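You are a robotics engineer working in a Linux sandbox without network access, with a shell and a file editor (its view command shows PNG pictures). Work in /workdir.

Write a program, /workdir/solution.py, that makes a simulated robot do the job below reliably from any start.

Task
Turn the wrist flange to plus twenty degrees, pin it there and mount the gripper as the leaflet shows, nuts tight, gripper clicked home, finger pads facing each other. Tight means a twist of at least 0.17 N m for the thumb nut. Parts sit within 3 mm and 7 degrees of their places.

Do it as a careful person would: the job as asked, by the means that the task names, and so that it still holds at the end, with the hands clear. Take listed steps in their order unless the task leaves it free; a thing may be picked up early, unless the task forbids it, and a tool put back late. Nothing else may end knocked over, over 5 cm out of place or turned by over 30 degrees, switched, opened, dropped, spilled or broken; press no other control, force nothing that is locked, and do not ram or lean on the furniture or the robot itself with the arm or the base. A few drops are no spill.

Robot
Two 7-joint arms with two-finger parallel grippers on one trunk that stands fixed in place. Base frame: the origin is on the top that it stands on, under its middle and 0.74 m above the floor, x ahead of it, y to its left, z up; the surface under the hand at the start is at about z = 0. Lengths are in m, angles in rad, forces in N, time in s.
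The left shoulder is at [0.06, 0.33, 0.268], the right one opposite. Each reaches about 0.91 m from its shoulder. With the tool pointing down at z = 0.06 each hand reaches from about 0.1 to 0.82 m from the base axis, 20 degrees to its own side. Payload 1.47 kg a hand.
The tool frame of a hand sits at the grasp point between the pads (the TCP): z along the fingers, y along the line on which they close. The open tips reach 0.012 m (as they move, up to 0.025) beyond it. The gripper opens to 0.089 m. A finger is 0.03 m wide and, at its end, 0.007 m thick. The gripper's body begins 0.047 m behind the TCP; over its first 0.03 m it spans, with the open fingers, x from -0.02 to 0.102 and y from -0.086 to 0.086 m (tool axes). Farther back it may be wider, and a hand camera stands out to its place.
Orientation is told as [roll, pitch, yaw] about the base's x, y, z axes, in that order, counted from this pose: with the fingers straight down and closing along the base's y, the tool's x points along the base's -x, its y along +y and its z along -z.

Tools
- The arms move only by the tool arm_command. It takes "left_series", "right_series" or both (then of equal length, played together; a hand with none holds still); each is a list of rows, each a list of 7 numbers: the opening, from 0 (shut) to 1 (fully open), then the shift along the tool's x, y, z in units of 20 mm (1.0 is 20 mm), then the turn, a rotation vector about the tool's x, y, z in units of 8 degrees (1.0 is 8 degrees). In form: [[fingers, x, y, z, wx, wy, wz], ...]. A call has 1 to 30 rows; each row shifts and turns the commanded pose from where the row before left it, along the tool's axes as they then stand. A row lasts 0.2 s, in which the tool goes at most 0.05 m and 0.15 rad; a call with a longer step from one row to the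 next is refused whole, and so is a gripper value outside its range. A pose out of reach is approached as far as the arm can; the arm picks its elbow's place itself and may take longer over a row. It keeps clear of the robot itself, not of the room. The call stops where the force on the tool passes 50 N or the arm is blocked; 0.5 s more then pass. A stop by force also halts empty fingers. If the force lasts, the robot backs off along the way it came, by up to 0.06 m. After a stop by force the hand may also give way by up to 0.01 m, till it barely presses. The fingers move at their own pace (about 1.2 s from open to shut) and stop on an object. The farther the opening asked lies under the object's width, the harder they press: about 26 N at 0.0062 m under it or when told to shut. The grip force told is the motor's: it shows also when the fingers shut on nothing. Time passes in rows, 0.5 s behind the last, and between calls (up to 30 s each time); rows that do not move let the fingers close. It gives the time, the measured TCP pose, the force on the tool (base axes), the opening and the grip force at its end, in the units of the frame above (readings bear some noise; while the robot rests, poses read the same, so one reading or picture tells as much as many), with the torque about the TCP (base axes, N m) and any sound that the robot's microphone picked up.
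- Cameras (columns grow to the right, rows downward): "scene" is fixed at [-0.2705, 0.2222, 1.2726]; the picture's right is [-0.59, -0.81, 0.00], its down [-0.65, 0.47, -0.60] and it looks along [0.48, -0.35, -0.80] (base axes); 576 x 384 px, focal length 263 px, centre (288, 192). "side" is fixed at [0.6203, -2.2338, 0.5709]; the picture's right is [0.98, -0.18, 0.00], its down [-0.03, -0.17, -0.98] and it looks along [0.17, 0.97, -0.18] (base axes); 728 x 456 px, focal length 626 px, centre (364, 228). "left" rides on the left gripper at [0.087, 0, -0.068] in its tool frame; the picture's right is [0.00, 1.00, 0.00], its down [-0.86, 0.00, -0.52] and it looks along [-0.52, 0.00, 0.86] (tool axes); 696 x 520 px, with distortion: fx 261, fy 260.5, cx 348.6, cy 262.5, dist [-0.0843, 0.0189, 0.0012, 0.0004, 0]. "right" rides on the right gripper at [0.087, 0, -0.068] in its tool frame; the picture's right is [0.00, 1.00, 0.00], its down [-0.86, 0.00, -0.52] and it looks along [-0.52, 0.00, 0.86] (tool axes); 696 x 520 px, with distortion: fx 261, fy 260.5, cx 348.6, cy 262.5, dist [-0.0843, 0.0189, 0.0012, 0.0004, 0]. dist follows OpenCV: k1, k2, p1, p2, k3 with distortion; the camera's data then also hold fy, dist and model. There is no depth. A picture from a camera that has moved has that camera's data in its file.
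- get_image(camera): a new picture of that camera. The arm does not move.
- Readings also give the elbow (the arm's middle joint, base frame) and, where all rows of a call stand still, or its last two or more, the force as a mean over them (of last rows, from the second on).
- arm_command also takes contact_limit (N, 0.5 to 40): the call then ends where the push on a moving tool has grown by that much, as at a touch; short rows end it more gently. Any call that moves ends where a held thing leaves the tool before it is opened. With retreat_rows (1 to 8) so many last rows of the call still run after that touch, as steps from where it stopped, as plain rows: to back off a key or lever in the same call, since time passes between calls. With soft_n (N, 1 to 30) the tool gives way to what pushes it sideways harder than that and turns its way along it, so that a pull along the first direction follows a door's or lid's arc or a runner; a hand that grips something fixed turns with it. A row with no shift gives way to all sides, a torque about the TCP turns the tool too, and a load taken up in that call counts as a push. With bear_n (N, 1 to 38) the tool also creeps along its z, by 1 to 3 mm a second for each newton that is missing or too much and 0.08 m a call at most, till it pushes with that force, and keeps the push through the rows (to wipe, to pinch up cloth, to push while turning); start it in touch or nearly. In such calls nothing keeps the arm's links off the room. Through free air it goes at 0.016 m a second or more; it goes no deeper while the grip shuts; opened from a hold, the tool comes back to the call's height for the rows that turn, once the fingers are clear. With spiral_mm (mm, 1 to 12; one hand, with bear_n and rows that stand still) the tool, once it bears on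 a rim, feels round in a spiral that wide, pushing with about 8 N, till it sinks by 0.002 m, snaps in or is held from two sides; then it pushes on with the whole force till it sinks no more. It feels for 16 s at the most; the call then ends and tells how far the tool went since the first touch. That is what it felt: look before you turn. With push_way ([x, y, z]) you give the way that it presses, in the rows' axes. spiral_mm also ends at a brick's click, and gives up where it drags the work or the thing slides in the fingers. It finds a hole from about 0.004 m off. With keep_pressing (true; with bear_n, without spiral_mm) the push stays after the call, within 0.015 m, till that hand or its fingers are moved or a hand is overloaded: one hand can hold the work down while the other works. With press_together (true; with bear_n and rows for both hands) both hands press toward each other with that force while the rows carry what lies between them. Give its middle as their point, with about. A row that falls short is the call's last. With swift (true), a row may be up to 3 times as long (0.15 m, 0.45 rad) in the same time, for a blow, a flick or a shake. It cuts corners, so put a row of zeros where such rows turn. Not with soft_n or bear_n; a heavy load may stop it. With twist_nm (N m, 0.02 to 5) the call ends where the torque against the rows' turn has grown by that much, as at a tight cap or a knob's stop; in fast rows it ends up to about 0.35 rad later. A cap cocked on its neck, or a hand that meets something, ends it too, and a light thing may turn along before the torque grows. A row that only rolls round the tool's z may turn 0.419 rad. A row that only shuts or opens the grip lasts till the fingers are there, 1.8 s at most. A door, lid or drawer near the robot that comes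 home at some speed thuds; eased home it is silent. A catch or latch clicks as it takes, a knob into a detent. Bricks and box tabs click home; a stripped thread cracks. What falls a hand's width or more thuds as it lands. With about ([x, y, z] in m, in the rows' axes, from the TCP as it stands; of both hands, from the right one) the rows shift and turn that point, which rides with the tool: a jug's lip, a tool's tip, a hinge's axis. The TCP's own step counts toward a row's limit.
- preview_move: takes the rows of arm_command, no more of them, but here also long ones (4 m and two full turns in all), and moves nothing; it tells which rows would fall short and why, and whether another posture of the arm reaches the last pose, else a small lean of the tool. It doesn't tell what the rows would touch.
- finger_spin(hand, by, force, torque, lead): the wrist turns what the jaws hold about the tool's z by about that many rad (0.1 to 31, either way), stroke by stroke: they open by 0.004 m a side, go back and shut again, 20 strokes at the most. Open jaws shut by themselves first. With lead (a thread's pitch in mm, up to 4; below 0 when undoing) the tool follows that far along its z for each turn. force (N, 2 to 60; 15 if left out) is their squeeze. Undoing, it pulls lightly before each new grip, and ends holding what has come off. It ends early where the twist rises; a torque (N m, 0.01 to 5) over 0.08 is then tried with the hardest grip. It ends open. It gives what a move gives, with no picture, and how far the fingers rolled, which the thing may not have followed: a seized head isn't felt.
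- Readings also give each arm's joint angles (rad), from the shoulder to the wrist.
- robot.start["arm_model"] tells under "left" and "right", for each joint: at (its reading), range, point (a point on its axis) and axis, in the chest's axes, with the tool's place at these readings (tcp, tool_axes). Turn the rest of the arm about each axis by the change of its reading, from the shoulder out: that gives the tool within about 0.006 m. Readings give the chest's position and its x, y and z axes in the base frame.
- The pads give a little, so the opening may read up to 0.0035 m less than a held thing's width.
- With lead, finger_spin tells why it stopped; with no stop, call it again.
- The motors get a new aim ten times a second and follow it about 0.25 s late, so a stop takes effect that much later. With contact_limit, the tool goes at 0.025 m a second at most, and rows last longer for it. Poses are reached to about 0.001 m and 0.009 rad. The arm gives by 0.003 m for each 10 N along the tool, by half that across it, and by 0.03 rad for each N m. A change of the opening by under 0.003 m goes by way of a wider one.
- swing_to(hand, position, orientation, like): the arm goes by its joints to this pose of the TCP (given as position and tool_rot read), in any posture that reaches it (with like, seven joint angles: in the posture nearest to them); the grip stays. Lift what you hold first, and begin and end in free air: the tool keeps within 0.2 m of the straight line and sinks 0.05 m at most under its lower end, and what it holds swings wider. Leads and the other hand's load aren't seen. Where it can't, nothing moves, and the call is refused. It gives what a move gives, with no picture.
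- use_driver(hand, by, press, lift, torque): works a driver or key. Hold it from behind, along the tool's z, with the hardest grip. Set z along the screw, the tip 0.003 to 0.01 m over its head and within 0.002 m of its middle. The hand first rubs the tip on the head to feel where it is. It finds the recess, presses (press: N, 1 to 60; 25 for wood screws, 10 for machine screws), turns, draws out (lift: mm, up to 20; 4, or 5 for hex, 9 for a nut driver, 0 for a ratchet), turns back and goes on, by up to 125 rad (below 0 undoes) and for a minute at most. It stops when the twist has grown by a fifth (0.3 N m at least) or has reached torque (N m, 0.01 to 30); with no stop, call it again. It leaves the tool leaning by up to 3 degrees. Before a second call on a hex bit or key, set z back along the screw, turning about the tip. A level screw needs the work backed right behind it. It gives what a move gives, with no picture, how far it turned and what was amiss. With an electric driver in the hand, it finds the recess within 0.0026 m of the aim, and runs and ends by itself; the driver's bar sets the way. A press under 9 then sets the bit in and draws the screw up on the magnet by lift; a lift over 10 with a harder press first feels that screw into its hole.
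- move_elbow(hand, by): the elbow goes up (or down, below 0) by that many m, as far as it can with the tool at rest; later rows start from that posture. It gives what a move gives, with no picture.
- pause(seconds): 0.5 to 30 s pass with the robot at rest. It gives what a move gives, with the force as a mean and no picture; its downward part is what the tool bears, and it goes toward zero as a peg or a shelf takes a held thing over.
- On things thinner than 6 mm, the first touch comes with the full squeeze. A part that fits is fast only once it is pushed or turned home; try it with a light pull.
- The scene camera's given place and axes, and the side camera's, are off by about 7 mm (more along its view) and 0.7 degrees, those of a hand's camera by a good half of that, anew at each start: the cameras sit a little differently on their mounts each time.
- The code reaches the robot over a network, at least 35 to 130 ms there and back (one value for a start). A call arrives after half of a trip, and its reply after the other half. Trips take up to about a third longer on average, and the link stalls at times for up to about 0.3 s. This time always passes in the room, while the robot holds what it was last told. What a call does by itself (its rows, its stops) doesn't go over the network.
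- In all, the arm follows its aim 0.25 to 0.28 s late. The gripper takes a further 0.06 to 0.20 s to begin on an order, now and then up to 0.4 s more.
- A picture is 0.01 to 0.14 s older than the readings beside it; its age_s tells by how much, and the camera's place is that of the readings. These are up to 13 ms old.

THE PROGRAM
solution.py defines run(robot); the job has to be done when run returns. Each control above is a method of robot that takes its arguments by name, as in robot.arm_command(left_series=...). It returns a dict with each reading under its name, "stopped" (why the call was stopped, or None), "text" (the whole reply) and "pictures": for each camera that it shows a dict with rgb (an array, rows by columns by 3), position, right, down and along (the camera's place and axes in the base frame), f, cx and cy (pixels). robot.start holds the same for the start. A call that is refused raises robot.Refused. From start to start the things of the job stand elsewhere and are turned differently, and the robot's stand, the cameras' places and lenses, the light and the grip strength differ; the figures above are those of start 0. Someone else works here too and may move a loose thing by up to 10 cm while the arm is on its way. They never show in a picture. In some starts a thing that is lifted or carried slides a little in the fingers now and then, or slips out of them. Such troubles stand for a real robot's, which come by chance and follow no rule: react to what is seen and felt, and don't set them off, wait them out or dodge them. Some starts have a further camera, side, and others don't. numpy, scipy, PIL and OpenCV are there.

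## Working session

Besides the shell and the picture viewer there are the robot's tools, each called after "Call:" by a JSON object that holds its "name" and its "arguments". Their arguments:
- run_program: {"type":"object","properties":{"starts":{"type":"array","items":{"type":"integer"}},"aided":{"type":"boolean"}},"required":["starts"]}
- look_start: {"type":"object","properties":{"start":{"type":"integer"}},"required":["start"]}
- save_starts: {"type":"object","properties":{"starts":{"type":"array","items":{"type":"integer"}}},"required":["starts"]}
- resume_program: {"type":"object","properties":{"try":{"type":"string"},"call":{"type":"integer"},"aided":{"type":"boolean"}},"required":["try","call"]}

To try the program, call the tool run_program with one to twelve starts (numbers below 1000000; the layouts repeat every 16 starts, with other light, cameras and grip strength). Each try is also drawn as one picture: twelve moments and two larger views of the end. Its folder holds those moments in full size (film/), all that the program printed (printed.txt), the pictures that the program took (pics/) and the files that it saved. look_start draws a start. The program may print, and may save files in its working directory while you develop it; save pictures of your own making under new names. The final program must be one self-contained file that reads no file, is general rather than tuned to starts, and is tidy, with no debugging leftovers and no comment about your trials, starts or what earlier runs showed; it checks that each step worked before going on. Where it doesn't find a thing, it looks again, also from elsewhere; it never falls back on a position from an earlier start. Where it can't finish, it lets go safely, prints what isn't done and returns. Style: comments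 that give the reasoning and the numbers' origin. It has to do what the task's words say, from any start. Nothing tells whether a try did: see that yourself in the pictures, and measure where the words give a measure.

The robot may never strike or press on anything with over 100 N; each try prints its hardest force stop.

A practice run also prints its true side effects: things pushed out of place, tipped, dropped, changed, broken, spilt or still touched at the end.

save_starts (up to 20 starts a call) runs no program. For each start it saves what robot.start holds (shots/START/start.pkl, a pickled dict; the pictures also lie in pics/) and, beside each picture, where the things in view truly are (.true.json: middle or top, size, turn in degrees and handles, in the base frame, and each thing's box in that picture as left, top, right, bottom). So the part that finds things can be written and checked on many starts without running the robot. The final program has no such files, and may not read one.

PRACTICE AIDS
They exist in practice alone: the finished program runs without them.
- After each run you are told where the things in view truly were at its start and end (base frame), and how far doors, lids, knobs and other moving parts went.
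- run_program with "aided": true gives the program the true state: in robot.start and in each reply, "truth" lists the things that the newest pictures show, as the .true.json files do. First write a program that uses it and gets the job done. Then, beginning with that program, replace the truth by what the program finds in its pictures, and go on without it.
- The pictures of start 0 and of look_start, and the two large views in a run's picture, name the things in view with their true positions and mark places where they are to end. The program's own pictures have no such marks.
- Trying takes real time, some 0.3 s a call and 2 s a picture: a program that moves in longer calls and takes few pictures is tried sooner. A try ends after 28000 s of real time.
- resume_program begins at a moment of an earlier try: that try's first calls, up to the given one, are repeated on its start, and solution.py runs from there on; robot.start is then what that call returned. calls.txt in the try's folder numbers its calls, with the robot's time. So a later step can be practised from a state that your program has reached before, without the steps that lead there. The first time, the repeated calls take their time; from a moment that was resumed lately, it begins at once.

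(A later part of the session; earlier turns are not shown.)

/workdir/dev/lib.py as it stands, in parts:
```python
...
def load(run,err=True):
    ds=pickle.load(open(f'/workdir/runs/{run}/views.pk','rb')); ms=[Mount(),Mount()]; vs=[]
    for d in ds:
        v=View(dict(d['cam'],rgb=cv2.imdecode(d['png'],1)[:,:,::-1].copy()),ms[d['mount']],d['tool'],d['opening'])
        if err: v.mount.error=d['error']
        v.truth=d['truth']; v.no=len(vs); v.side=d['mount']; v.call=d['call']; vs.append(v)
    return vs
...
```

```bash
cd /workdir && cat src/60_job.py src/90_run.py
```

```text
# --------------------------------------------------------------------------------------------
# What is where
# --------------------------------------------------------------------------------------------

UPRIGHT = np.eye(4)
STOCK = {PLATE: 1, GRIPPER: 1, BLOCK: 1, PIN: 1, NUT: 2, FINGER: 2, DOWEL: 1}    # the plainest first


@dataclass(eq=False)
class Thing:
    kind: Kind
    pose: np.ndarray
    seat: np.ndarray = None     # where it sits on the flange, once it does


class Bench:
    """The two arms, and what their cameras have found out about the table."""

    def __init__(self, robot):
        self.arms = [Arm(robot, side, robot.start) for side in ("left", "right")]
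        self.stand = self.easel = None
        self.stand_for = {}     # each arm's own measure of the stand; they differ by under 1 mm
        self.angle = 0.0
        self.things = []
        self.surveys = 0

    def use(self, arm):
        """One arm works at a time, with the other out of the way."""
        for other in self.arms:
            if other is not arm:
                other.park()
        self.arms.sort(key=lambda other: other is not arm)
        return arm

    def flange(self, arm=None):
        return self.stand_for.get(arm, self.stand) @ pose(yaw=self.angle)

    def loose(self, kind=None):
        return [t for t in self.things if t.seat is None and kind in (None, t.kind)]

    def missing(self):
        return [kind for kind, count in STOCK.items() for _ in range(count - sum(t.kind is kind for t in self.things))]

    def blockers(self, but=None):
        placed = [(TRUNK, UPRIGHT), (EASEL, self.easel)]
        if self.stand is not None:
            placed += [(STAND, self.stand), (FLANGE, self.flange())]
        return [(shape, T) for shape, T in placed if T is not None] + [
            (t.kind.shape, t.pose) for t in self.things if t is not but]

    def obstacles(self, but=None):
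        return np.concatenate([apply(T, cloud(STAND_HULL if shape is STAND else shape))
                               for shape, T in self.blockers(but)])

    def survey(self, arm):
        """Pictures from above that cover the arm's half of the table; each time from new places."""
        self.use(arm).fingers = 1.0
        detour = apply(pose(yaw=2.4 * self.surveys), (0.03 * (self.surveys > 1), 0, 0))
        self.surveys += 1
        views = []
        for x, y, yaw in ((0.33, 0.42, 180), (0.34, 0.22, 180), (0.34, 0.05, 160), (0.19, 0.13, 95)):
            if arm.follow(arm.route(arm.aim, tool_pose(detour + (x, arm.sign * y, TRAVEL_HEIGHT), arm.sign * yaw * DEG))):
                views.append(arm.look())
        return views

    def find_stand(self, views):
        flange = search(DISC, [UPRIGHT], views, self.blockers())
        if flange is None:
            raise Setback("the wrist flange was not found")
        self.angle = max(np.arange(-45, 46, 2.5) * DEG,
                         key=lambda a: likeness(STAND, flange @ pose(yaw=-a), views, [(FLANGE, flange)], 3) or 0)
        self.stand = flange @ pose(yaw=-self.angle)

    def calibrate(self, arm, views):
        """Fit the camera's true place on the hand together with the stand's pose. Close pictures
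        from all round fix the camera's offset, and the given distant ones fix its angles."""
        bearing = arm.posture(self.stand @ DOWN)[0]
        for twist, back, height in ((-120, 20, 180), (-60, 50, 170), (0, 0, 190), (60, 50, 170), (120, 20, 180)):
            T = tool_pose((*self.stand[:2, 3], height * MM), bearing + math.pi + twist * DEG) @ pose(-back * MM)
            arm.move(arm.route(arm.aim, T) if twist == -120 else arm.arc(arm.aim, T))
            views.append(arm.look())

        def scene(x):
            arm.mount.error = motion(x[:3], x[3:6])
            stand = self.stand @ pose(x[6], x[7], 0, x[8])
            flange = stand @ pose(yaw=self.angle + x[9])
            return [term for view in views
                    for term in ((view, STAND, stand, [(FLANGE, flange)]), (view, FLANGE, flange, []))]

        spread = [4 * MM, 4 * MM, 6 * MM] + [0.4 * DEG] * 3 + [5 * MM, 5 * MM, 3 * DEG, 3 * DEG]
        x, support = fit(scene, spread, (16, 16, 12, 12, 9, 6, 4, 3, 2, 1.5, 1.5))
        log("calib", arm.side, x[:3] / MM, x[3:6] / DEG, (self.stand @ pose(x[6], x[7]))[:2, 3] / MM, (yaw_of(self.stand) + x[8]) / DEG, (self.angle + x[9]) / DEG, support)
        if support < 0.6:       # a true fit confirms about 0.8 of the edges
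            arm.mount.error = np.eye(4)
            raise Setback(f"the {arm.side} camera could not be calibrated on the stand")
        self.stand = self.stand_for[arm] = self.stand @ pose(x[6], x[7], 0, x[8])
        self.angle += x[9]

    def get_bearings(self):
        """Find the stand, calibrate both cameras on it, then find the easel and the parts."""
        self.stand, views = None, []
        for arm in list(self.arms):
            own = self.survey(arm)
            if self.stand is None:
                self.find_stand(own)
            self.calibrate(arm, own)
            views += own
        self.easel = find_easel(views, self.blockers())
        self.take_stock(views)

    def confirm(self, thing, views):
        """Refine a loose thing's pose from new pictures; forget it if they show that it is gone."""
        shape, blockers = thing.kind.shape, self.blockers(thing)
        if likeness(shape, thing.pose, views, blockers) is None:
            return True
        T = slide_to_edges(shape, thing.pose, views, blockers, turn=thing.kind.yaw_spread(thing.pose))
        score = likeness(shape, T, views, blockers) or 0
        log("confirm", thing.kind.name, (T - thing.pose)[:2, 3] / MM, wrap(yaw_of(T @ inverse(thing.pose))) / DEG, score, "true", off(thing.kind, T))
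        if score < PLAUSIBLE:
            self.things.remove(thing)
            return False
        thing.pose = T
        return True

    def take_stock(self, views):
        for kind in self.missing():
            T = self.dowel_in_block(views) if kind is DOWEL else None
            if T is None:
                T = search(kind, [UPRIGHT], views, self.blockers())
            if T is not None:
                self.things.append(Thing(kind, T))
                log("found", kind.name, T[:3, 3] / MM, "true", off(kind, T))

    def dowel_in_block(self, views):
        """The dowel comes standing 8 mm deep in one of the block's two holes."""
        best = (LIKELY, None)
        for block, x in itertools.product(self.loose(BLOCK), (20 * MM, -20 * MM)):
            T = block.pose @ pose(x, 0, 22 * MM)
            close = sorted(views, key=lambda view: norm((view.camera - T)[:3, 3]))[:8]
            T = slide_to_edges(DOWEL.shape, T, close, self.blockers(), (2, 1.5))
            log("  dowel?", likeness(DOWEL.shape, T, close, self.blockers()) or 0)
            best = max(best, (likeness(DOWEL.shape, T, close, self.blockers()) or 0, T), key=first)
        return best[1]

    def look_again(self):
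        """Survey the table anew for what is missing."""
        views = []
        for arm in list(self.arms):
            if self.missing():
                views += self.survey(arm)
                for thing in self.loose():
                    self.confirm(thing, views)
                self.take_stock(views)


# --------------------------------------------------------------------------------------------
# Choosing a grip
# --------------------------------------------------------------------------------------------

FINGER_GAP = 6 * MM         # between an open pad and the part
MIN_CLEARANCE = 1 * MM


@dataclass(eq=False)
class Plan:
    thing: Thing
    arm: Arm
    hold: Hold
    grip: np.ndarray        # the tool's pose in the part's axes
    end: np.ndarray         # the part's pose at the end
    seat: np.ndarray        # that place on the flange; None if it is on the table

    @property
    def opening(self):
        return self.hold.width + 2 * FINGER_GAP


def grips(kind):
    """All grips of an upright part, as (hold, the tool's pose in the part's axes, lean)."""
    for hold in kind.holds:
        for yaw in kind.turns(24) if kind.symmetry == 0 else (0, math.pi):
            for lean in np.array([0, 15, -15, 30, -30, 45, -45, 60, -60]) * DEG:
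                # A leaning pad touches the floor with a corner, so the part is held near that.
                touch = 0.0 if lean == 0 else -math.copysign(8 * MM, lean)
                height = hold.floor + 7 * MM * abs(math.sin(lean))
                yield hold, (tool_pose((0, 0, height), hold.yaw + yaw, lean)
                             @ motion((-touch, 0, -finger_tip(hold.width)))), abs(lean)


def strain(arm, tool, opening, points):
    """How awkward a pose of the hand is; infinite if it is out of the question."""
    _, distance, twist = arm.posture(tool)
    if not 0.17 < distance < 0.66 or abs(twist) > 2.9:
        return math.inf
    room = clearance(tool, opening, points)
    if room < MIN_CLEARANCE:
        return math.inf
    return (8 * MM / room + distance + 40 * max(0, 0.2 - distance) + 10 * max(0, distance - 0.5)
            + 0.1 * abs(twist) + 3 * max(0, abs(twist) - 2.4))


def plans(bench, thing, arm, ends):
    """Yields (cost, plan) for each grip that suits the thing and one of the (pose, seat) ends."""
    points, known = bench.obstacles(thing), {}
    for hold, grip, lean in grips(thing.kind):
        opening = hold.width + 2 * FINGER_GAP
        cost = hold.cost + 3 * lean + strain(arm, thing.pose @ grip, opening, points)
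        options = []
        for end, seat in ends if cost < math.inf else ():
            key = (np.round(end @ grip, 4) + 0.0).tobytes()     # a round part's grips share these
            if key not in known:
                known[key] = strain(arm, end @ grip, opening, points)
            options.append((cost + known[key], Plan(thing, arm, hold, grip, end, seat)))
        yield from (option for option in sorted(options, key=first)[:1] if option[0] < math.inf)


def first_in_reach(bench, options):
    """The cheapest plan that the robot's own preview confirms, or None."""
    for cost, plan in sorted(options, key=first)[:16]:
        arm, pick, place = bench.use(plan.arm), plan.thing.pose @ plan.grip, plan.end @ plan.grip
        log("plan", plan.thing.kind.name, len(options), arm.side, cost, "twist", arm.posture(pick)[2], arm.posture(place)[2], "lean", math.acos(-pick[2, 2] * .999999) / DEG, math.acos(-place[2, 2] * .999999) / DEG, "hold", plan.hold.width / MM)
        if arm.reaches(arm.route(arm.aim, pick) + arm.route(pick, place)):
            return plan
    return None


def free_spots(bench, arm, thing):
    """The roomiest places on the table that are comfortable for the arm."""
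    spots = np.array([apply(pose(*arm.shoulder, 0, bearing * DEG), (distance, 0, 0))
                      for bearing in range(-40, 41, 5) for distance in (0.26, 0.30, 0.34)])
    room = np.array([norm(bench.obstacles(thing)[:, :2] - spot[:2]).min() for spot in spots])
    return spots[np.argsort(-np.minimum(room, 0.1) + 0.1 * abs(spots[:, 1]) + (abs(spots[:, 1]) > 0.45))[:2]]


# --------------------------------------------------------------------------------------------
# The job
# --------------------------------------------------------------------------------------------

class Job:
    def __init__(self, robot):
        self.robot, self.bench = robot, Bench(robot)

    def turn_flange(self):
        """Pinch the orange tab and lead it round, until the pictures show the angle asked for."""
        bench = self.bench

        def on_tab(arm, angle, yaw):
            return bench.stand_for[arm] @ pose(yaw=angle) @ tool_pose((-62 * MM, 0, 99 * MM + finger_tip(18 * MM)), yaw)

        points = bench.obstacles()
        arm, yaw = min(itertools.product(bench.arms, (0, math.pi)),
                       key=lambda o: strain(o[0], raised(on_tab(o[0], TARGET_ANGLE / 2, o[1]), 0.03), 0.03, points))
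        bench.use(arm).fingers = 32 * MM / FULL_OPENING
        arm.travel(raised(on_tab(arm, bench.angle, yaw), 0.03))
        arm.approach(raised(on_tab(arm, bench.angle, yaw), 0.015))
        arm.move([on_tab(arm, bench.angle, yaw)], contact_limit=8)
        arm.set_opening(14 * MM)
        arm.move([on_tab(arm, a, yaw) for a in np.linspace(bench.angle, TARGET_ANGLE, 11)[1:-1]], contact_limit=15)
        arm.approach(on_tab(arm, TARGET_ANGLE, yaw))
        arm.set_opening(32 * MM)
        arm.move([raised(arm.aim, 0.06)])
        arm.set_opening(FULL_OPENING)
        bench.angle = TARGET_ANGLE
        self.read_angle(arm, [arm.look()])
        if abs(bench.angle - TARGET_ANGLE) > 1.2 * DEG:     # the pin's play in its two holes
            raise Setback(f"the flange stands at {bench.angle / DEG:.1f} degrees")

    def read_angle(self, arm, views):
        bench = self.bench
        parts = [(t.kind.shape, t.pose) for t in bench.things]
        x, support = fit(lambda x: [(v, FLANGE, bench.flange(arm) @ pose(x[1], x[2], 0, x[0]), parts) for v in views],
                         [3 * DEG, 0.3 * MM, 0.3 * MM])
        bench.angle += x[0]
        log("angle", bench.angle / DEG, x[1:] / MM, support, "true", truth_angle())

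    def choose(self, kind):
        """A plan that brings a loose part to a free seat, or else first to a handier place."""
        bench = self.bench
        seats = [seat for seat in SEATS[kind] if not any(t.seat is seat for t in bench.things)]
        if not bench.loose(kind):
            raise Setback(f"the {kind.name} was not found")

        def on_flange(arm, _):
            return [(bench.flange(arm) @ seat @ pose(yaw=turn), seat) for seat in seats for turn in kind.turns(24)]

        def on_table(arm, thing):
            return [(pose(*spot, yaw * DEG), None) for spot in free_spots(bench, arm, thing) for yaw in range(0, 360, 30)]

        for ends in (on_flange, on_table):
            plan = first_in_reach(bench, [option for thing in bench.loose(kind) for arm in bench.arms
                                          for option in plans(bench, thing, arm, ends(arm, thing))])
            if plan:
                return plan
        raise Setback(f"no grip of the {kind.name} is in reach")

    def headroom(self, plan, T):
        """How far the hand has to rise to be clear of the part at that pose."""
        tips = apply(T @ plan.grip, [(x, 0, finger_tip(plan.opening)) for x in (-0.015, 0.015)])
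        return apply(T, plan.thing.kind.shape.corners)[:, 2].max() - tips[:, 2].min()

    def pick(self, plan):
        bench, arm, thing = self.bench, plan.arm, plan.thing
        arm.fingers = 1.0
        arm.travel(raised(thing.pose @ plan.grip, 0.12))
        views = [arm.look()]
        nearby = [t for t in bench.loose() if norm((t.pose - thing.pose)[:2, 3]) < 0.16]
        if not all([bench.confirm(t, views) for t in nearby]):
            raise Setback(f"things have moved round the {thing.kind.name}")
        headroom = self.headroom(plan, thing.pose)
        arm.fingers = plan.opening / FULL_OPENING
        arm.move([raised(thing.pose @ plan.grip, headroom + 0.02)], stride=0.015)
        views.append(arm.look())
        if not bench.confirm(thing, views):
            raise Setback(f"the {thing.kind.name} has moved")
        arm.approach(raised(thing.pose @ plan.grip, headroom + 5 * MM))
        arm.move([thing.pose @ plan.grip], contact_limit=6)
        arm.set_opening(0)
        log("gripped", arm.opening / MM, plan.hold.width / MM, arm.state[f"{arm.side}_gripper_force"], arm.force)
        if not -4.5 * MM < arm.opening - plan.hold.width < 2 * MM:      # the pads give by 3.5 mm
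            raise Setback(f"the fingers did not close on the {thing.kind.name}")
        # The pads centre the part between them; along them it stays where the arm met it.
        miss = (inverse(thing.pose @ plan.grip) @ arm.tool)[:3, 3]
        plan.grip = plan.grip @ motion(miss * (1, 0, 1))
        arm.load = plan
        self.in_hand(plan)
        arm.move([raised(arm.aim, 0.015)], stride=0.005)

    def in_hand(self, plan):
        arm, kind = plan.arm, plan.thing.kind
        view = arm.look()
        x, support = fit(lambda x: [(view, kind.shape, view.tool @ motion((x[0], x[1], 0), (0, 0, x[2])) @ inverse(plan.grip), [])], [3 * MM, 0.3 * MM, 1 * DEG])
        log("in hand", kind.name, x[:2] / MM, x[2] / DEG, support, arm.opening / MM, "true", off(kind, view.tool @ inverse(plan.grip), view.tool))

    def release(self, plan):
        arm, thing = plan.arm, plan.thing
        arm.relax()
        thing.pose = arm.tool @ inverse(plan.grip)
        arm.set_opening(plan.opening)
        arm.load = None
        arm.move([raised(arm.aim, self.headroom(plan, thing.pose) + 0.02)], stride=0.01)

    def set_down(self, plan):
        arm = plan.arm
        arm.travel(raised(plan.end @ plan.grip, 0.03))
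        arm.push(0.04, 3)
        self.release(plan)
        plan.thing.pose = plan.end

    def insert(self, plan):
        arm, kind, end = plan.arm, plan.thing.kind, plan.end @ plan.grip
        arm.travel(raised(end, kind.entry + 0.03))
        self.in_hand(plan)
        arm.approach(raised(end, kind.entry + 0.014))
        arm.approach(raised(end, kind.entry + 0.006))
        arm.heard.clear()

        def gap():
            return arm.tool[2, 3] - end[2, 3] - (6 * MM if kind is NUT else 0)

        def note(what):
            log(what, kind.name, (arm.tool - end)[:3, 3] / MM, arm.force, arm.heard, "true", off(kind, plan.end), "held", off(kind, arm.tool @ inverse(plan.grip), arm.tool))

        arm.push(gap() + 6 * MM, 6)
        note("push6")
        if 1.5 * MM < gap() < kind.entry - 3 * MM:
            arm.push(gap() + 6 * MM, 12)
            note("push12")
        if gap() > 1.5 * MM:
            arm.feel_in(12)
            note("felt")
        if kind in (GRIPPER, FINGER):
            for force in (12, 20, 30):
                if arm.heard[-1:] != ["snap"]:
                    arm.relax()
                    arm.push(12 * MM, force, 1 * MM)
                    note(f"press{force}")
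            arm.relax()
            fast = arm.push(-3 * MM, 4, 0.4 * MM)
            note(f"pull {fast}")
            arm.push(12 * MM, 8 if fast else 25, 1 * MM)
            note("press again")
        elif kind is not NUT:
            arm.push(6 * MM, 10, 1 * MM)
            note("press10")
        self.release(plan)
        plan.thing.pose, plan.thing.seat = plan.end, plan.seat

    def inspect(self, arm, thing):
        """How far above its seat a part sits, from two pictures from different sides."""
        bench, shape = self.bench, thing.kind.shape
        above = (*thing.pose[:2, 3], max(apply(T, s.corners)[:, 2].max() for s, T in bench.blockers()[3:]) + 0.045)
        bearing, _, twist = arm.posture(tool_pose(above, yaw_of(arm.aim @ DOWN)))
        arm.fingers, views = 1.0, []
        arm.move([raised(arm.aim, max(0.0, above[2] - arm.aim[2, 3]))])
        for turned in (np.clip(twist, -2.4, 2.4), twist - math.copysign(2.0, twist)):
            arm.move(arm.arc(arm.aim, tool_pose(above, bearing + math.pi + turned)), stride=0.01)
            views.append(arm.look())
        self.read_angle(arm, views)
        blockers = bench.blockers(thing)
        x, support = fit(lambda x: [(v, shape, pose(*x[:3]) @ thing.pose @ pose(yaw=x[3]), blockers) for v in views],
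                         [1 * MM, 1 * MM, 5 * MM, thing.kind.yaw_spread(thing.pose) / 4], (9, 6, 4, 3, 2, 1.5, 1.5))
        T = pose(*x[:3]) @ thing.pose @ pose(yaw=x[3])
        log("inspect", thing.kind.name, x[:3] / MM, x[3] / DEG, support, likeness(shape, T, views, blockers), "true", off(thing.kind, thing.pose))
        return x[2]

    def tighten(self, thing):
        bench = self.bench

        def over(arm, height):
            place = apply(bench.flange(arm) @ thing.seat, (0, 0, height + finger_tip(24 * MM)))
            return tool_pose(place, arm.posture(tool_pose(place, 0))[0] + math.pi)

        arm = bench.arms[0]
        arm.fingers = 34 * MM / FULL_OPENING
        arm.move([raised(arm.aim, 0.02), *arm.arc(raised(arm.aim, 0.02), over(arm, 0.045))])
        arm.approach(over(arm, 0.032))
        for _ in range(8):
            yaw = yaw_of(arm.aim @ DOWN)
            arm.approach(tool_pose(over(arm, 13.5 * MM)[:3, 3], yaw))
            reply = arm.call(self.robot.finger_spin, hand=arm.side, by=4 * math.pi, lead=1.0, torque=0.25)
            arm.aim = arm.tool
            log("spin", (arm.tool - over(arm, 0))[:3, 3] / MM, arm.posture(arm.tool)[2], arm.opening / MM, "true", off(NUT, thing.pose))
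            if reply["stopped"]:
                break
        arm.move([raised(arm.aim, 0.03)], stride=0.01)
        arm.unwind()

    def mount(self, kind):
        if self.bench.missing():
            self.bench.look_again()
        plan = self.choose(kind)
        self.pick(plan)
        if plan.seat is None:
            self.set_down(plan)
            raise Setback(f"the {kind.name} had to be set down for another grip")
        self.insert(plan)
        if kind is NUT:
            self.tighten(plan.thing)
        self.inspect(plan.arm, plan.thing)

    def attempt(self, step, *arguments):
        for tries_left in reversed(range(4)):
            try:
                return step(*arguments)
            except (Setback, self.robot.Refused) as setback:
                log("SETBACK", setback)
                arm = self.bench.arms[0]
                if arm.load:
                    arm.look()
                    log("HELD", arm.opening, truth(arm.load.thing.kind))
                    self.bench.things.remove(arm.load.thing)
                    arm.load = None
                arm.set_opening(arm.opening + 0.012)
                arm.follow([raised(arm.aim, max(0.0, TRAVEL_HEIGHT - arm.aim[2, 3]))])
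                if not tries_left:
                    raise

    def work(self):
        for arm in self.bench.arms:
            arm.unwind()
        self.attempt(self.bench.get_bearings)
        self.attempt(self.turn_flange)
        for kind, seats in SEATS.items():
            for _ in seats:
                self.attempt(self.mount, kind)
        for arm in self.bench.arms:
            arm.park()

def run(robot):
    Job(robot).work()
```

```bash
cd /workdir && cat src/30_view.py src/40_find.py
```

```text
# --------------------------------------------------------------------------------------------
# Pictures, and fitting shapes to their edges
# --------------------------------------------------------------------------------------------

def sample(image, pixels):
    """Bilinear values of an image at an array of (column, row) places."""
    flat = pixels.reshape(-1, 2).astype(np.float32)
    rows = -(-len(flat) // 1024)                # remap takes no map longer than 32767 a side
    grid = np.zeros((max(rows, 1) * 1024, 2), np.float32)
    grid[:len(flat)] = flat
    values = cv2.remap(image, grid.reshape(-1, 1024, 2), None, cv2.INTER_LINEAR,
                       borderMode=cv2.BORDER_REPLICATE)
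    return values.reshape(len(grid), -1)[:len(flat)].reshape(pixels.shape[:-1] + image.shape[2:])


class Mount:
    """A hand camera's place on its tool: as the robot tells it, and how far that is off."""

    def __init__(self):
        self.readings = []
        self.told = np.eye(4)
        self.error = np.eye(4)

    def note(self, camera_in_tool):
        """The tool's angles read noisier than the camera's, so their relation is averaged."""
        self.readings.append(camera_in_tool)
        self.told = np.mean(self.readings, 0)
        self.told[:3, :3] = Rotation.from_matrix(self.told[:3, :3]).as_matrix()


class View:
    """One picture of a hand camera."""

    def __init__(self, picture, mount, tool, opening):
        self.mount, self.opening = mount, opening
        axes = np.c_[picture["right"], picture["down"], picture["along"]]
        self.told = motion(picture["position"], Rotation.from_matrix(axes).as_rotvec())
        mount.note(inverse(tool) @ self.told)
        self.focal = np.array([picture["f"], picture.get("fy", picture["f"])])
        self.centre = np.array([picture["cx"], picture["cy"]]) - 0.5      # counted from pixel middles
        self.distortion = picture.get("dist", np.zeros(5))
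        self.raw = np.asarray(picture["rgb"], np.uint8)
        self.size = np.array(self.raw.shape[1::-1])
        self.hand = hand_outline(opening)

    @property
    def camera(self):
        return self.told @ self.mount.error

    @property
    def tool(self):
        return self.told @ inverse(self.mount.told)

    def pixels(self, local):
        """Where points given in the camera's axes show (OpenCV's lens model)."""
        k1, k2, p1, p2, k3 = self.distortion
        depth = np.maximum(local[..., 2], 1e-3)
        x, y = local[..., 0] / depth, local[..., 1] / depth
        r2 = x * x + y * y
        gain = 1 + r2 * (k1 + r2 * (k2 + r2 * k3))
        return np.stack([x * gain + 2 * p1 * x * y + p2 * (r2 + 2 * x * x),
                         y * gain + 2 * p2 * x * y + p1 * (r2 + 2 * y * y)], -1) * self.focal + self.centre

    def project(self, points):
        return self.pixels(apply(inverse(self.camera), points))

    def sees(self, points, blockers=(), margin=1.5 * MM):
        """Which points lie in the picture, behind neither the hand nor a (shape, pose) given."""
        at = self.project(points)
        seen = ((at > 4) & (at < self.size - 5)).all(-1)
        for shape, T in [(self.hand, self.tool), *blockers]:
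            back = inverse(T)
            seen[seen] = ~shape.hides(apply(back, points[seen]), apply(back, self.camera[:3, 3]), margin)
        return seen


@functools.lru_cache(maxsize=14)
def slopes(view):
    """First and second derivatives of a picture. The root evens out dark and bright edges."""
    tone = cv2.GaussianBlur(np.sqrt(view.raw.astype(np.float32) + 30) * 24, (0, 0), 0.8)
    across, down = (cv2.Sobel(tone, -1, *order) / 8 for order in ((1, 0), (0, 1)))
    grey = tone.mean(2)
    return across, down, np.dstack([cv2.Sobel(grey, -1, *o) / 4 for o in ((2, 0), (1, 1), (0, 2))])


def edge_strength(view, pixels, normals, looks):
    """How clearly the picture shows, at each pixel, an edge that runs square to its normal."""
    across, down, bends = slopes(view)
    nx, ny = normals[..., :1], normals[..., 1:]
    gx, gy = sample(across, pixels), sample(down, pixels)
    strength = (norm(gx * nx + gy * ny) - 0.5 * norm(gy * nx - gx * ny)) / math.sqrt(3)
    if (looks > STEP).any():
        bend = (sample(bends, pixels) * np.concatenate([nx * nx, 2 * nx * ny, ny * ny], -1)).sum(-1)
        strength = np.where(looks == DARK_LINE, bend, np.where(looks == BRIGHT_LINE, -bend, strength))
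    return strength


def edges_in_view(view, shape, T, blockers=()):
    """A posed shape's visible edge points: in its own axes, as pixels, their normals and looks."""
    points, directions, looks = shape.edges_seen_from(apply(inverse(T), view.camera[:3, 3]))
    seen = view.sees(apply(T, points), blockers)
    points, directions = points[seen], directions[seen]
    pixels = view.project(apply(T, points))
    along = unit(view.project(apply(T, points + 0.1 * MM * directions)) - pixels)
    return points, pixels, along[:, ::-1] * (1, -1), looks[seen]


FAINT_EDGE = 2.0    # grey levels per pixel: above the grain, below a steel edge against the table


def nearest_edges(view, pixels, normals, looks, reach):
    """Offset along each normal to the likeliest edge within reach, and a trust from 0 to 1."""
    steps = np.arange(-reach - 0.5, reach + 0.75, 0.5)
    profile = edge_strength(view, pixels[:, None] + steps[:, None] * normals[:, None],
                            normals[:, None], looks[:, None])
    before, here, after = profile[:, :-2], profile[:, 1:-1], profile[:, 2:]
    peaks = np.where((here >= before) & (here > after), np.maximum(here - FAINT_EDGE / 2, 0), 0)
    best = np.arange(len(pixels)), (np.sqrt(peaks) * np.exp(-(steps[1:-1] / reach) ** 2)).argmax(1)
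    curve = np.minimum(before[best] - 2 * here[best] + after[best], -1e-6)
    offsets = steps[1:-1][best[1]] + np.clip(0.25 * (before[best] - after[best]) / curve, -0.5, 0.5)
    return offsets, peaks[best] ** 2 / (peaks[best] ** 2 + FAINT_EDGE ** 2)


def fit(scene, spread, reaches=(6, 4, 3, 2, 1.5, 1.5)):
    """Fit parameters to picture edges by robust Gauss-Newton steps with a shrinking search.

    scene(x) lists (view, shape, pose, blockers); x starts at zero and is expected within
    spread of it. Returns x and the share of the shapes' visible edges that the pictures confirm.
    """
    spread = np.asarray(spread, float)
    x, support = np.zeros(len(spread)), 0.0
    for reach in reaches:
        matches, offsets, trusts = [], [], []
        for view, shape, T, blockers in scene(x):
            points, pixels, normals, looks = edges_in_view(view, shape, T, blockers)
            offset, trust = nearest_edges(view, pixels, normals, looks, reach)
            matches.append((points, pixels, normals))
            offsets.append(offset)
            trusts.append(trust)
        offsets, trusts = np.concatenate(offsets), np.concatenate(trusts)
        if len(offsets) < 12:
            return x, 0.0
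        jacobian = np.array([
            np.concatenate([((view.project(apply(T, points)) - pixels) * normals).sum(1)
                            for (view, _, T, _), (points, pixels, normals) in zip(scene(x + nudge), matches)])
            for nudge in np.diag(spread) * 0.01]).T / 0.01
        step = np.zeros(len(x))
        for _ in range(6):
            weights = trusts / (1 + ((offsets - jacobian @ step) / (0.3 * reach)) ** 2)
            step = np.linalg.solve((jacobian.T * weights) @ jacobian + np.eye(len(x)),
                                   (jacobian.T * weights) @ offsets - x / spread)
        x = x + step * spread
        support = np.mean(trusts * np.exp(-(offsets - jacobian @ step) ** 2 / 2))
    scene(x)
    return x, float(support)



# --------------------------------------------------------------------------------------------
# Finding things
# --------------------------------------------------------------------------------------------

CELL = 4 * MM
# The table within the arms' reach, as a grid of points.
GROUND = np.stack(np.meshgrid(np.arange(-0.07, 0.68, CELL), np.arange(-0.6, 0.6, CELL), 0, indexing="ij"), -1)[:, :, 0]


def tints(view):
    """How much bluer, greener and lighter than the table each pixel is, as logarithms.
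    Measuring against the table takes out the camera's exposure and colour cast."""
    red, green, blue = cv2.split(np.log(cv2.GaussianBlur(view.raw.astype(np.float32), (0, 0), 0.8) + 15))
    tint = np.dstack([blue - red, green - (red + blue) / 2, (red + green + blue) / 3])
    points = GROUND[::4, ::4].reshape(-1, 3)
    table = sample(tint, view.project(points[view.sees(points)]))
    # Of all large faces in view the table is the bluest: paper, steel and floor are warmer.
    return tint - np.median(table[table[:, 0] > np.percentile(table[:, 0], 85) - 0.12], 0)


def shows(colour, tint):
    """From 0 to 1, how well tints pass for a colour; "any" stands for all but the table's."""
    blue, green, light = np.moveaxis(tint, -1, 0)
    hue = green / np.maximum(-blue, 0.1)    # about -0.35 for red, -0.05 for orange, 0.2 for brass
    if colour == "red":
        return ramp(-blue, 0.35, 0.65) * ramp(-hue, 0.16, 0.26)
    if colour == "orange":
        return ramp(-blue, 0.45, 0.75) * ramp(hue, -0.26, -0.16) * ramp(hue, 0.24, 0.1)
    if colour == "blue":
        return ramp(blue, 0.15, 0.35)
    if colour == "black":
        return ramp(-light, 0.1, 0.55) * ramp(abs(blue + 0.15), 0.5, 0.3)
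    foreign = np.max([ramp(abs(blue), 0.07, 0.18), ramp(abs(green), 0.05, 0.12),
                      ramp(-light, 0.4, 0.7), ramp(light, 0.28, 0.45)], 0)
    if colour == "brass":                   # its glare is nearly white
        return np.maximum(ramp(-blue, 0.33, 0.55) * ramp(hue, 0.02, 0.1), 0.6 * foreign * ramp(light, 0.15, 0.4))
    if colour == "paper":
        return ramp(-blue, 0.12, 0.25) * ramp(light, -0.3, -0.1)
    if colour in ("steel", "shiny"):
        grey = foreign * ramp(abs(blue + 0.2), 0.35, 0.22)
        return grey * ramp(light, -0.9, -0.45) if colour == "steel" else grey
    return foreign


def likeness(shape, T, views, blockers, reach=1.5):
    """From 0 to 1, how well the pictures show the shape at that pose, by colours and by edges.
    None if it lies out of their sight."""
    colours, edges = [], []
    for view in views:
        points, paint, facing = shape.skin_seen_from(apply(inverse(T), view.camera[:3, 3]))
        weights = facing * view.sees(apply(T, points), blockers)
        if weights.sum() > 0.4 * facing.sum():
            tint = sample(tints(view), view.project(apply(T, points)))
            colours.append(sum(shows(colour, tint[paint == colour]) @ weights[paint == colour]
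                               for colour in set(paint)) / weights.sum())
            offsets, trusts = nearest_edges(view, *edges_in_view(view, shape, T, blockers)[1:], reach)
            edges += list(trusts * np.exp(-(offsets / reach) ** 2))
    return math.sqrt(np.mean(colours) * np.mean(edges)) if edges else None


def slide_to_edges(shape, T, views, blockers, reaches=(5, 4, 3, 2, 1.5, 1.5), turn=10 * DEG):
    """The pose, shifted and turned on what it rests on, that the pictures' edges confirm best."""
    middle = apply(T, shape.corners.mean(0))

    def moved(x):
        return pose(*(middle + (x[0], x[1], 0)), x[2]) @ pose(*-middle) @ T

    x, _ = fit(lambda x: [(view, shape, moved(x), blockers) for view in views], [5 * MM, 5 * MM, turn], reaches)
    return moved(x)


def plan_view(views, height, colour, blockers):
    """A map of the level at that height: how consistently the pictures show each cell in the
    colour, and as something other than the table. Only what truly lies there does so in all."""
    points = GROUND + (0, 0, height)
    totals = np.zeros((3, *GROUND.shape[:2]), np.float32)
    for view in views:
        coarse = points[::2, ::2]
        seen = view.sees(coarse.reshape(-1, 3), blockers, 4 * MM).reshape(coarse.shape[:2])
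        seen = ndimage.minimum_filter(seen.repeat(2, 0).repeat(2, 1), 2, origin=-1)[:len(points), :points.shape[1]]
        tint = sample(tints(view), view.project(points[seen]))
        totals[:, seen] += [shows("any", tint), shows(colour, tint), np.ones(len(tint))]
    occupied, coloured = totals[:2] / (totals[2] + 0.7)
    return occupied ** 2 * coloured


def edge_maps(view):
    """For eight directions, whether an edge runs that way within a pixel or two (0 to 255)."""
    across, down, _ = slopes(view)
    maps = []
    for angle in np.arange(8) * math.pi / 8:
        c, s = math.cos(angle), math.sin(angle)
        strength = np.maximum(norm(across * c + down * s) - norm(down * c - across * s), 0)
        maps.append(cv2.GaussianBlur(255 * strength ** 2 / (strength ** 2 + 12 * FAINT_EDGE ** 2), (0, 0), 1))
    return np.array(maps, np.uint8)


def rough_likeness(shape, T, shifts, views):
    """A quick likeness, from a few points of the shape, for each of many level shifts of it."""
    colours, edges = np.zeros((2, len(shifts)))
    for view in views:
        def shifted(points):
            at = view.project(apply(T, points)[:, None] + np.eye(3, k=-1) * MM)
            return at[:, :1] + shifts / MM @ (at[:, 1:] - at[:, :1])

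        eye = apply(inverse(T), view.camera[:3, 3])
        points, paint, facing = (a[::len(a) // 50 + 1] for a in shape.skin_seen_from(eye))
        tint = sample(tints(view), shifted(points))
        colours += sum(facing[paint == c] @ shows(c, tint[paint == c]) for c in set(paint)) / facing.sum()
        points, directions, _ = (a[::len(a) // 70 + 1] for a in shape.edges_seen_from(eye))
        along = view.project(apply(T, points + MM * directions)) - view.project(apply(T, points))
        sector = np.round(np.arctan2(along[:, :1], -along[:, 1:]) * 8 / math.pi).astype(int) % 8
        at = np.clip(shifted(points) + 0.5, 0, view.size - 1).astype(int)
        edges += edge_maps(view)[sector, at[..., 1], at[..., 0]].mean(0)
    return colours * edges


def best_pose(kind, rest, place, views, blockers):
    """The likeliest pose, with its likeness, of a thing whose key point is near the place."""
    views = sorted((view for view in views if view.sees(place[None], blockers)[0]),
                   key=lambda view: norm(view.camera[:3, 3] - place))[:6]
    centred = pose(*-apply(rest, kind.key_point)[:2]) @ rest
    radius = norm(apply(centred, kind.shape.corners)[:, :2]).max()
    span = np.arange(-8, 9) * min(3 * MM, radius / 7)
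    shifts = np.array(list(itertools.product(span, span)))
    # Turns that move the rim by 6 mm at most; a round thing on its end needs only one.
    symmetry = kind.symmetry if abs(rest[2, 2]) > 0.999 else 1
    guesses = []
    for yaw in np.arange(0, 2 * math.pi / symmetry, min(6 * MM / radius, 15 * DEG)) if symmetry else [0.0]:
        T = pose(*place[:2], 0, yaw) @ centred
        scores = rough_likeness(kind.shape, T, shifts, views)
        guesses.append((scores.max(), pose(*shifts[scores.argmax()]) @ T))
    poses = [slide_to_edges(kind.shape, T, views, blockers) for _, T in sorted(guesses, key=first)[-3:] if views]
    return max([(0, rest)] + [(likeness(kind.shape, T, views, blockers) or 0, T) for T in poses], key=first)


def candidates(kind, rest, views, blockers, count):
    """Yields (likeness, pose) for the few blobs in the plan view that suit the kind best."""
    height = apply(rest, kind.key_point)[2]
    blobs = plan_view(views, height, kind.key[0], blockers)
    floor = GROUND + (0, 0, apply(rest, kind.shape.corners)[:, 2].min() + 10 * MM)
    for shape, T in blockers:
        blobs[shape.contains(apply(inverse(T), floor), 8 * MM)] = 0
    # Streaks and patches longer than the thing, such as the table's rim, are taken off.
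    size = 2 * norm(kind.shape.corners - kind.key_point).max()
    cells = round(size / CELL)
    blobs = cv2.GaussianBlur(blobs, (0, 0), 1.2)
    blobs = np.minimum(ndimage.white_tophat(blobs, (1, cells)), ndimage.white_tophat(blobs, (cells, 1)))
    for _ in range(count):
        if blobs.max() < 0.05:
            return
        near = norm(GROUND - GROUND.reshape(-1, 3)[blobs.argmax()]) < 0.8 * size
        own = ndimage.binary_propagation(blobs == blobs.max(), mask=near & (blobs > 0.5 * blobs.max()))
        yield best_pose(kind, rest, GROUND[own].mean(0) + (0, 0, height), views, blockers)
        blobs[ndimage.binary_dilation(own, iterations=3)] = 0


PLAUSIBLE, LIKELY, CERTAIN = 0.5, 0.52, 0.68    # a thing's own likeness is 0.6 to 0.9, that of clutter under 0.5


def search(kind, rests, views, blockers):
    """The pose of one thing of the kind that lies in one of the given ways, or None."""
    best = (LIKELY, None)
    for rest in rests:
        for found in candidates(kind, rest, views, blockers, 4):
            log("  candidate", kind.name, found[0], found[1][:3, 3] / MM, yaw_of(found[1]) / DEG, found[1][2, 2])
            best = max(best, found, key=first)
            if best[0] > CERTAIN:
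                break
    return best[1]


def find_easel(views, blockers):
    """The easel's pose, from the straight edge, as long as it is wide, where its paper begins."""
    paper = np.sqrt(plan_view(views, 4 * MM, "paper", blockers))
    span = np.arange(-60, 61) * CELL
    patch = np.stack(np.meshgrid(span, span, 0, indexing="ij"), -1)[:, :, 0]
    guesses = []
    for yaw in np.arange(-60, 61) * DEG:
        x, y, _ = np.moveaxis(apply(pose(yaw=-yaw), patch), -1, 0)
        step = cv2.filter2D(paper, -1, np.clip(x / CELL, -1, 1) * np.exp(-(x / 0.02) ** 2) * (abs(y) < 0.21))
        guesses.append((step.max(), pose(*GROUND.reshape(-1, 3)[step.argmax()], yaw)))
    return slide_to_edges(EASEL, max(guesses, key=first)[1], views, blockers, (8, 5, 3), 2 * DEG)
```

```bash
cd /workdir && cat dev/debug.py dev/lib.py dev/aid.py dev/only_survey.py; ls runs | tr '\n' ' '; ls shots | tr '\n' ' '; nproc
```

```text
# ---- development harness ----
import pickle, time
cv2.setNumThreads(1)
np.set_printoptions(precision=2,suppress=True,linewidth=200)
_D={'truth':{}, 'views':[], 't':0, 'f':None,'n':0}
def log(*a):
    if _D['f'] is None: _D['f']=open('log.txt','w')
    print(f"[{_D['n']} {_D['t']:.0f}s v{len(_D['views'])-1}]",*[round(float(x),2) if isinstance(x,(float,np.floating)) else x for x in a],file=_D['f'],flush=True)
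def truth(kind):
    return [(t['centre'],t['yaw'],t['tilt'],t['foot_top_z'][0]) for t in _D['truth'].get(kind.name,[])]
def truth_angle(): return [t['now'] for t in _D['truth'].get('wrist flange',[])]
def off(kind,T,axes=None):
    ts=_D['truth'].get(kind.name,[])
    if not ts: return None
    c=kind.shape.corners; c=apply(T,(c.min(0)+c.max(0))/2); t=min(ts,key=lambda t:norm(t['centre']-c)); d=t['centre']-c
    if axes is not None: d=d@axes[:3,:3]
    return '%s y%.0f t%s'%(np.round(d/MM,1),wrap(t['yaw']-yaw_of(T)/DEG,360/kind.symmetry) if kind.symmetry else 0,t['tilt'])
def _note(r):
    new={}
    for t in r.get('truth') or []: new.setdefault(t['name'],[]).append(t)
    _D['truth'].update(new)
class _Spy:
    def __init__(s,r): s._r=r; s.start=r.start; s.Refused=r.Refused; _note(r.start)
    def __getattr__(s,n):
        def f(**k):
            _D['n']+=1
            r=getattr(s._r,n)(**k); _note(r); _D['t']=r.get('time',_D['t'])
            if n not in('get_image','preview_move'):
                ex=[l for l in r['text'].split('\n') if not l.startswith(('left_','right_','chest','head pan','time','stops so','left joints allow','right joints allow')) and 'changed by as much' not in l]
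                if ex: log('   >',n,' | '.join(ex)[:500])
            return r
        return f
_vi=View.__init__
def _vinit(s,picture,mount,tool,opening):
    _vi(s,picture,mount,tool,opening); s.no=len(_D['views'])
    _D['views'].append(dict(cam={k:v for k,v in picture.items() if k!='rgb'},png=cv2.imencode('.png',picture['rgb'][:,:,::-1])[1],mount=mount,tool=tool,opening=opening,truth=dict(_D['truth']),call=_D['n']))
View.__init__=_vinit
_run=run
def run(robot):
    t0=time.time();c0=time.process_time()
    try: _run(_Spy(robot))
    finally:
        ms=[]
        for v in _D['views']:
            if v['mount'] not in ms: ms.append(v['mount'])
            v['error']=v['mount'].error; v['mount']=ms.index(v['mount'])
        pickle.dump(_D['views'],open('views.pk','wb')); log('real',time.time()-t0,'cpu',time.process_time()-c0)
import sys,glob,pickle,json,os,time
for f in sorted(glob.glob('/workdir/src/[1-8]*.py')): exec(compile(open(f).read(),f,'exec'))
np.set_printoptions(precision=3,suppress=True,linewidth=160)
def oldview(f,mount,w=.0888):
    d=pickle.load(open(f+'.pkl','rb')); c=dict(d['cam'],rgb=cv2.imread(f+'.png')[:,:,::-1].copy())
    T=np.eye(4);T[:3,3]=d['pose'][0];T[:3,:3]=d['pose'][1]
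    return View(c,mount,T,w)
def overlay(v,items,size=400,pad=1.25,blockers=(),label='',gamma=.8):
    px=np.concatenate([edges_in_view(v,s,T,blockers)[1] for s,T in items])
    al=np.concatenate([v.project(apply(T,s.skin[:,:3])) for s,T in items])
    al=np.clip(al,0,v.size)
    c=(al.min(0)+al.max(0))/2; h=max(20,np.ptp(al,axis=0).max()/2*pad); k=size/2/h
    im=cv2.warpAffine(((v.raw[:,:,::-1]/255.)**gamma*255).astype(np.uint8),np.array([[k,0,size/2-k*c[0]],[0,k,size/2-k*c[1]]]),(size,size),flags=cv2.INTER_CUBIC)
    for p in (px-c)*k+size/2: cv2.circle(im,tuple((p*16).round().astype(int).tolist()),10,(0,255,0),-1,cv2.LINE_AA,4)
    cv2.putText(im,label,(3,12),0,0.4,(0,255,255),1)
    return im
def sheet(ims,cols,f='/workdir/v/a.png'):
    ims=list(ims)
    while len(ims)%cols: ims.append(ims[0]*0)
    cv2.imwrite(f,np.vstack([np.hstack(ims[i:i+cols]) for i in range(0,len(ims),cols)]))
def tune(make,par,views,T,keys=None,rounds=3,blockers=()):
    def score(p):
        s=make(**p);t=0
        for v in views:
            _,px,n,l=edges_in_view(v,s,T,blockers); e=np.maximum(edge_strength(v,px,n,l),0); t+=np.sqrt(e).mean()
        return t/len(views)
    best=score(par)
    for st in (1,.5,.25)[:rounds]:
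        for k in keys or par:
            for sg in(1,-1):
                while True:
                    q=dict(par);q[k]+=sg*st;sc=score(q)
                    if sc<=best: break
                    best,par=sc,q
    print(round(best,3),par); return par
def load(run,err=True):
    ds=pickle.load(open(f'/workdir/runs/{run}/views.pk','rb')); ms=[Mount(),Mount()]; vs=[]
    for d in ds:
        v=View(dict(d['cam'],rgb=cv2.imdecode(d['png'],1)[:,:,::-1].copy()),ms[d['mount']],d['tool'],d['opening'])
        if err: v.mount.error=d['error']
        v.truth=d['truth']; v.no=len(vs); v.side=d['mount']; v.call=d['call']; vs.append(v)
    return vs
SURVEYS=['009_start0','009_start2']+[f'010_start{i}' for i in (1,3,4,6,7,8,9,10,11,12,13)]
def _T(t): return pose(*t['centre'][:2],t['foot_top_z'][0],t['yaw']*DEG)
def true_scene(v):
    tr=v.truth; stand=pose(*tr['wrist flange'][0]['pivot']); easel=_T(tr['leaflet'][0])@pose(y=-.0975,yaw=90*DEG)
    th=[(k,_T(t)@pose(y=-.0012*(k is FINGER))) for k in (PIN,DOWEL,PLATE,NUT,GRIPPER,FINGER,BLOCK) for t in tr.get(k.name,[])]
    return stand,easel,th
def log(*a): LOG.append(a)
LOG=[]
def off(*a): return None

def _T(t): return pose(*t['centre'][:2],t['foot_top_z'][0],t['yaw']*DEG)
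def _fs(s):
    s.stand=pose(*_D['truth']['wrist flange'][0]['pivot']); s.easel=_T(_D['truth']['leaflet'][0])@pose(y=-.0975,yaw=90*DEG)
def _ft(s):
    for k in (PIN,DOWEL,PLATE,NUT,GRIPPER,FINGER,BLOCK):
        for t in _D['truth'].get(k.name,[]): s.things.append(Thing(k,_T(t)@pose(y=-.0012*(k is FINGER))))
Job.find_stand=_fs; Job.find_things=_ft

def _w(s):
    for arm in s.arms:
        s.survey(arm)
        if s.stand is None: s.find_stand()
        s.calibrate(arm)
Job.work=_w
002_start0 003_start0 004_start0 005_start0 006_start0 007_start0 008_start0 009_start0 009_start2 010_start1 010_start10 010_start11 010_start12 010_start13 010_start3 010_start4 010_start5 010_start6 010_start7 010_start8 010_start9 011_start16 011_start17 011_start19 011_start21 011_start24 011_start28 0 1 10 11 12 13 14 15 2 3 4 5 6 7 8 9 2
```

```bash
cd /workdir && cat > /tmp/l.py <<'E'
import json,glob
for s in range(16):
    seen={}
    for f in glob.glob(f'shots/{s}/pics/*.true.json')+glob.glob(f'shots/{s}/*.true.json'):
        d=json.load(open(f))
        for t in (d if isinstance(d,list) else d.get('things',d)):
            seen[(t['name'],tuple(t['centre']))]=t
    print(s,' | '.join(f"{k[0].split()[-1][:4]} {t['centre'][0]*1e3:.0f},{t['centre'][1]*1e3:.0f},{t['yaw']:.0f}" for k,t in sorted(seen.items())))
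E
python3 /tmp/l.py; python3 - <<'E'
import pickle
d=pickle.load(open('/workdir/shots/0/start.pkl','rb'))
print(d.keys()); 
import pprint; pprint.pprint(d['arm_model'],width=200,compact=True)
E
```

```text
dict_keys(['stopped', 'text', 'time', 'left_position', 'left_tool_rot', 'left_force', 'left_ft_torque', 'left_gripper_width', 'left_gripper_force', 'left_joint angles', 'left_elbow', 'right_position', 'right_tool_rot', 'right_force', 'right_ft_torque', 'right_gripper_width', 'right_gripper_force', 'right_joint angles', 'right_elbow', 'chest position', 'chest axes', 'pictures', 'arm_model'])
{'left': {'at': [0.68312, -0.28431, -0.25674, 2.14623, -0.07453, 1.27165, -2.68362],
          'axis': [[0.0, 0.0, -1.0], [0.6312, 0.7757, 0.0], [0.2175, -0.177, -0.9599], [0.4214, 0.9041, -0.0712], [-0.857, 0.4227, 0.2948], [0.4424, 0.8968, 0.0], [0.0001, 0.0, 1.0]],
          'point': [[0.06, 0.33, 0.0], [0.06, 0.33, 0.0], [-0.0037, 0.3819, 0.2813], [0.0425, 0.3614, 0.2955], [0.359, 0.2118, 0.2684], [0.359, 0.2118, 0.2684], [0.4271, 0.1781, 0.1714]],
          'range': [[-3.05433, 3.05433], [-2.02458, 2.05949], [-3.05433, 3.05433], [-0.05236, 3.15905], [-3.05433, 3.05433], [-1.65806, 3.10669], [-3.05433, 3.05433]],
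          'slides': [False, False, False, False, False, False, False],
          'tcp': [0.4271, 0.1781, 0.0216],
          'tool_axes': [[-1.0, 0.0002, 0.0001], [0.0002, 1.0, 0.0], [-0.0001, 0.0, -1.0]]},
 'right': {'at': [1.01159, -0.46583, -0.36076, 2.08881, -0.1597, 1.49365, -2.44241],
           'axis': [[0.0, 0.0, 1.0], [-0.8476, 0.5306, 0.0], [-0.2384, -0.3808, 0.8934], [-0.6258, 0.7637, 0.1586], [0.7633, 0.6414, -0.0771], [-0.6434, 0.7656, -0.0001], [0.0, -0.0001, -1.0]],
           'point': [[0.06, -0.33, 0.0], [0.06, -0.33, 0.0], [-0.0098, -0.4416, 0.2618], [0.0292, -0.4142, 0.2839], [0.303, -0.2001, 0.3337], [0.303, -0.2001, 0.3337], [0.3612, -0.1513, 0.2367]],
           'range': [[-3.05433, 3.05433], [-2.02458, 2.05949], [-3.05433, 3.05433], [-0.05236, 3.15905], [-3.05433, 3.05433], [-1.65806, 3.10669], [-3.05433, 3.05433]],
           'slides': [False, False, False, False, False, False, False],
           'tcp': [0.3612, -0.1513, 0.0869],
           'tool_axes': [[-1.0, 0.0002, 0.0], [0.0002, 1.0, -0.0001], [0.0, -0.0001, -1.0]]}}Traceback (most recent call last):
  File "/tmp/l.py", line 8, in <module>
    print(s,' | '.join(f"{k[0].split()[-1][:4]} {t['centre'][0]*1e3:.0f},{t['centre'][1]*1e3:.0f},{t['yaw']:.0f}" for k,t in sorted(seen.items())))
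            ~~~~~~~~~~^^^^^^^^^^^^^^^^^^^^^^^^^^^^^^^^^^^^^^^^^^^^^^^^^^^^^^^^^^^^^^^^^^^^^^^^^^^^^^^^^^^^^^^^^^^^^^^^^^^^^^^^^^^^^^^^^^^^^^^^^^^^
  File "/tmp/l.py", line 8, in <genexpr>
    print(s,' | '.join(f"{k[0].split()[-1][:4]} {t['centre'][0]*1e3:.0f},{t['centre'][1]*1e3:.0f},{t['yaw']:.0f}" for k,t in sorted(seen.items())))
                                                                                                   ~^^^^^^^
KeyError: 'yaw'
```

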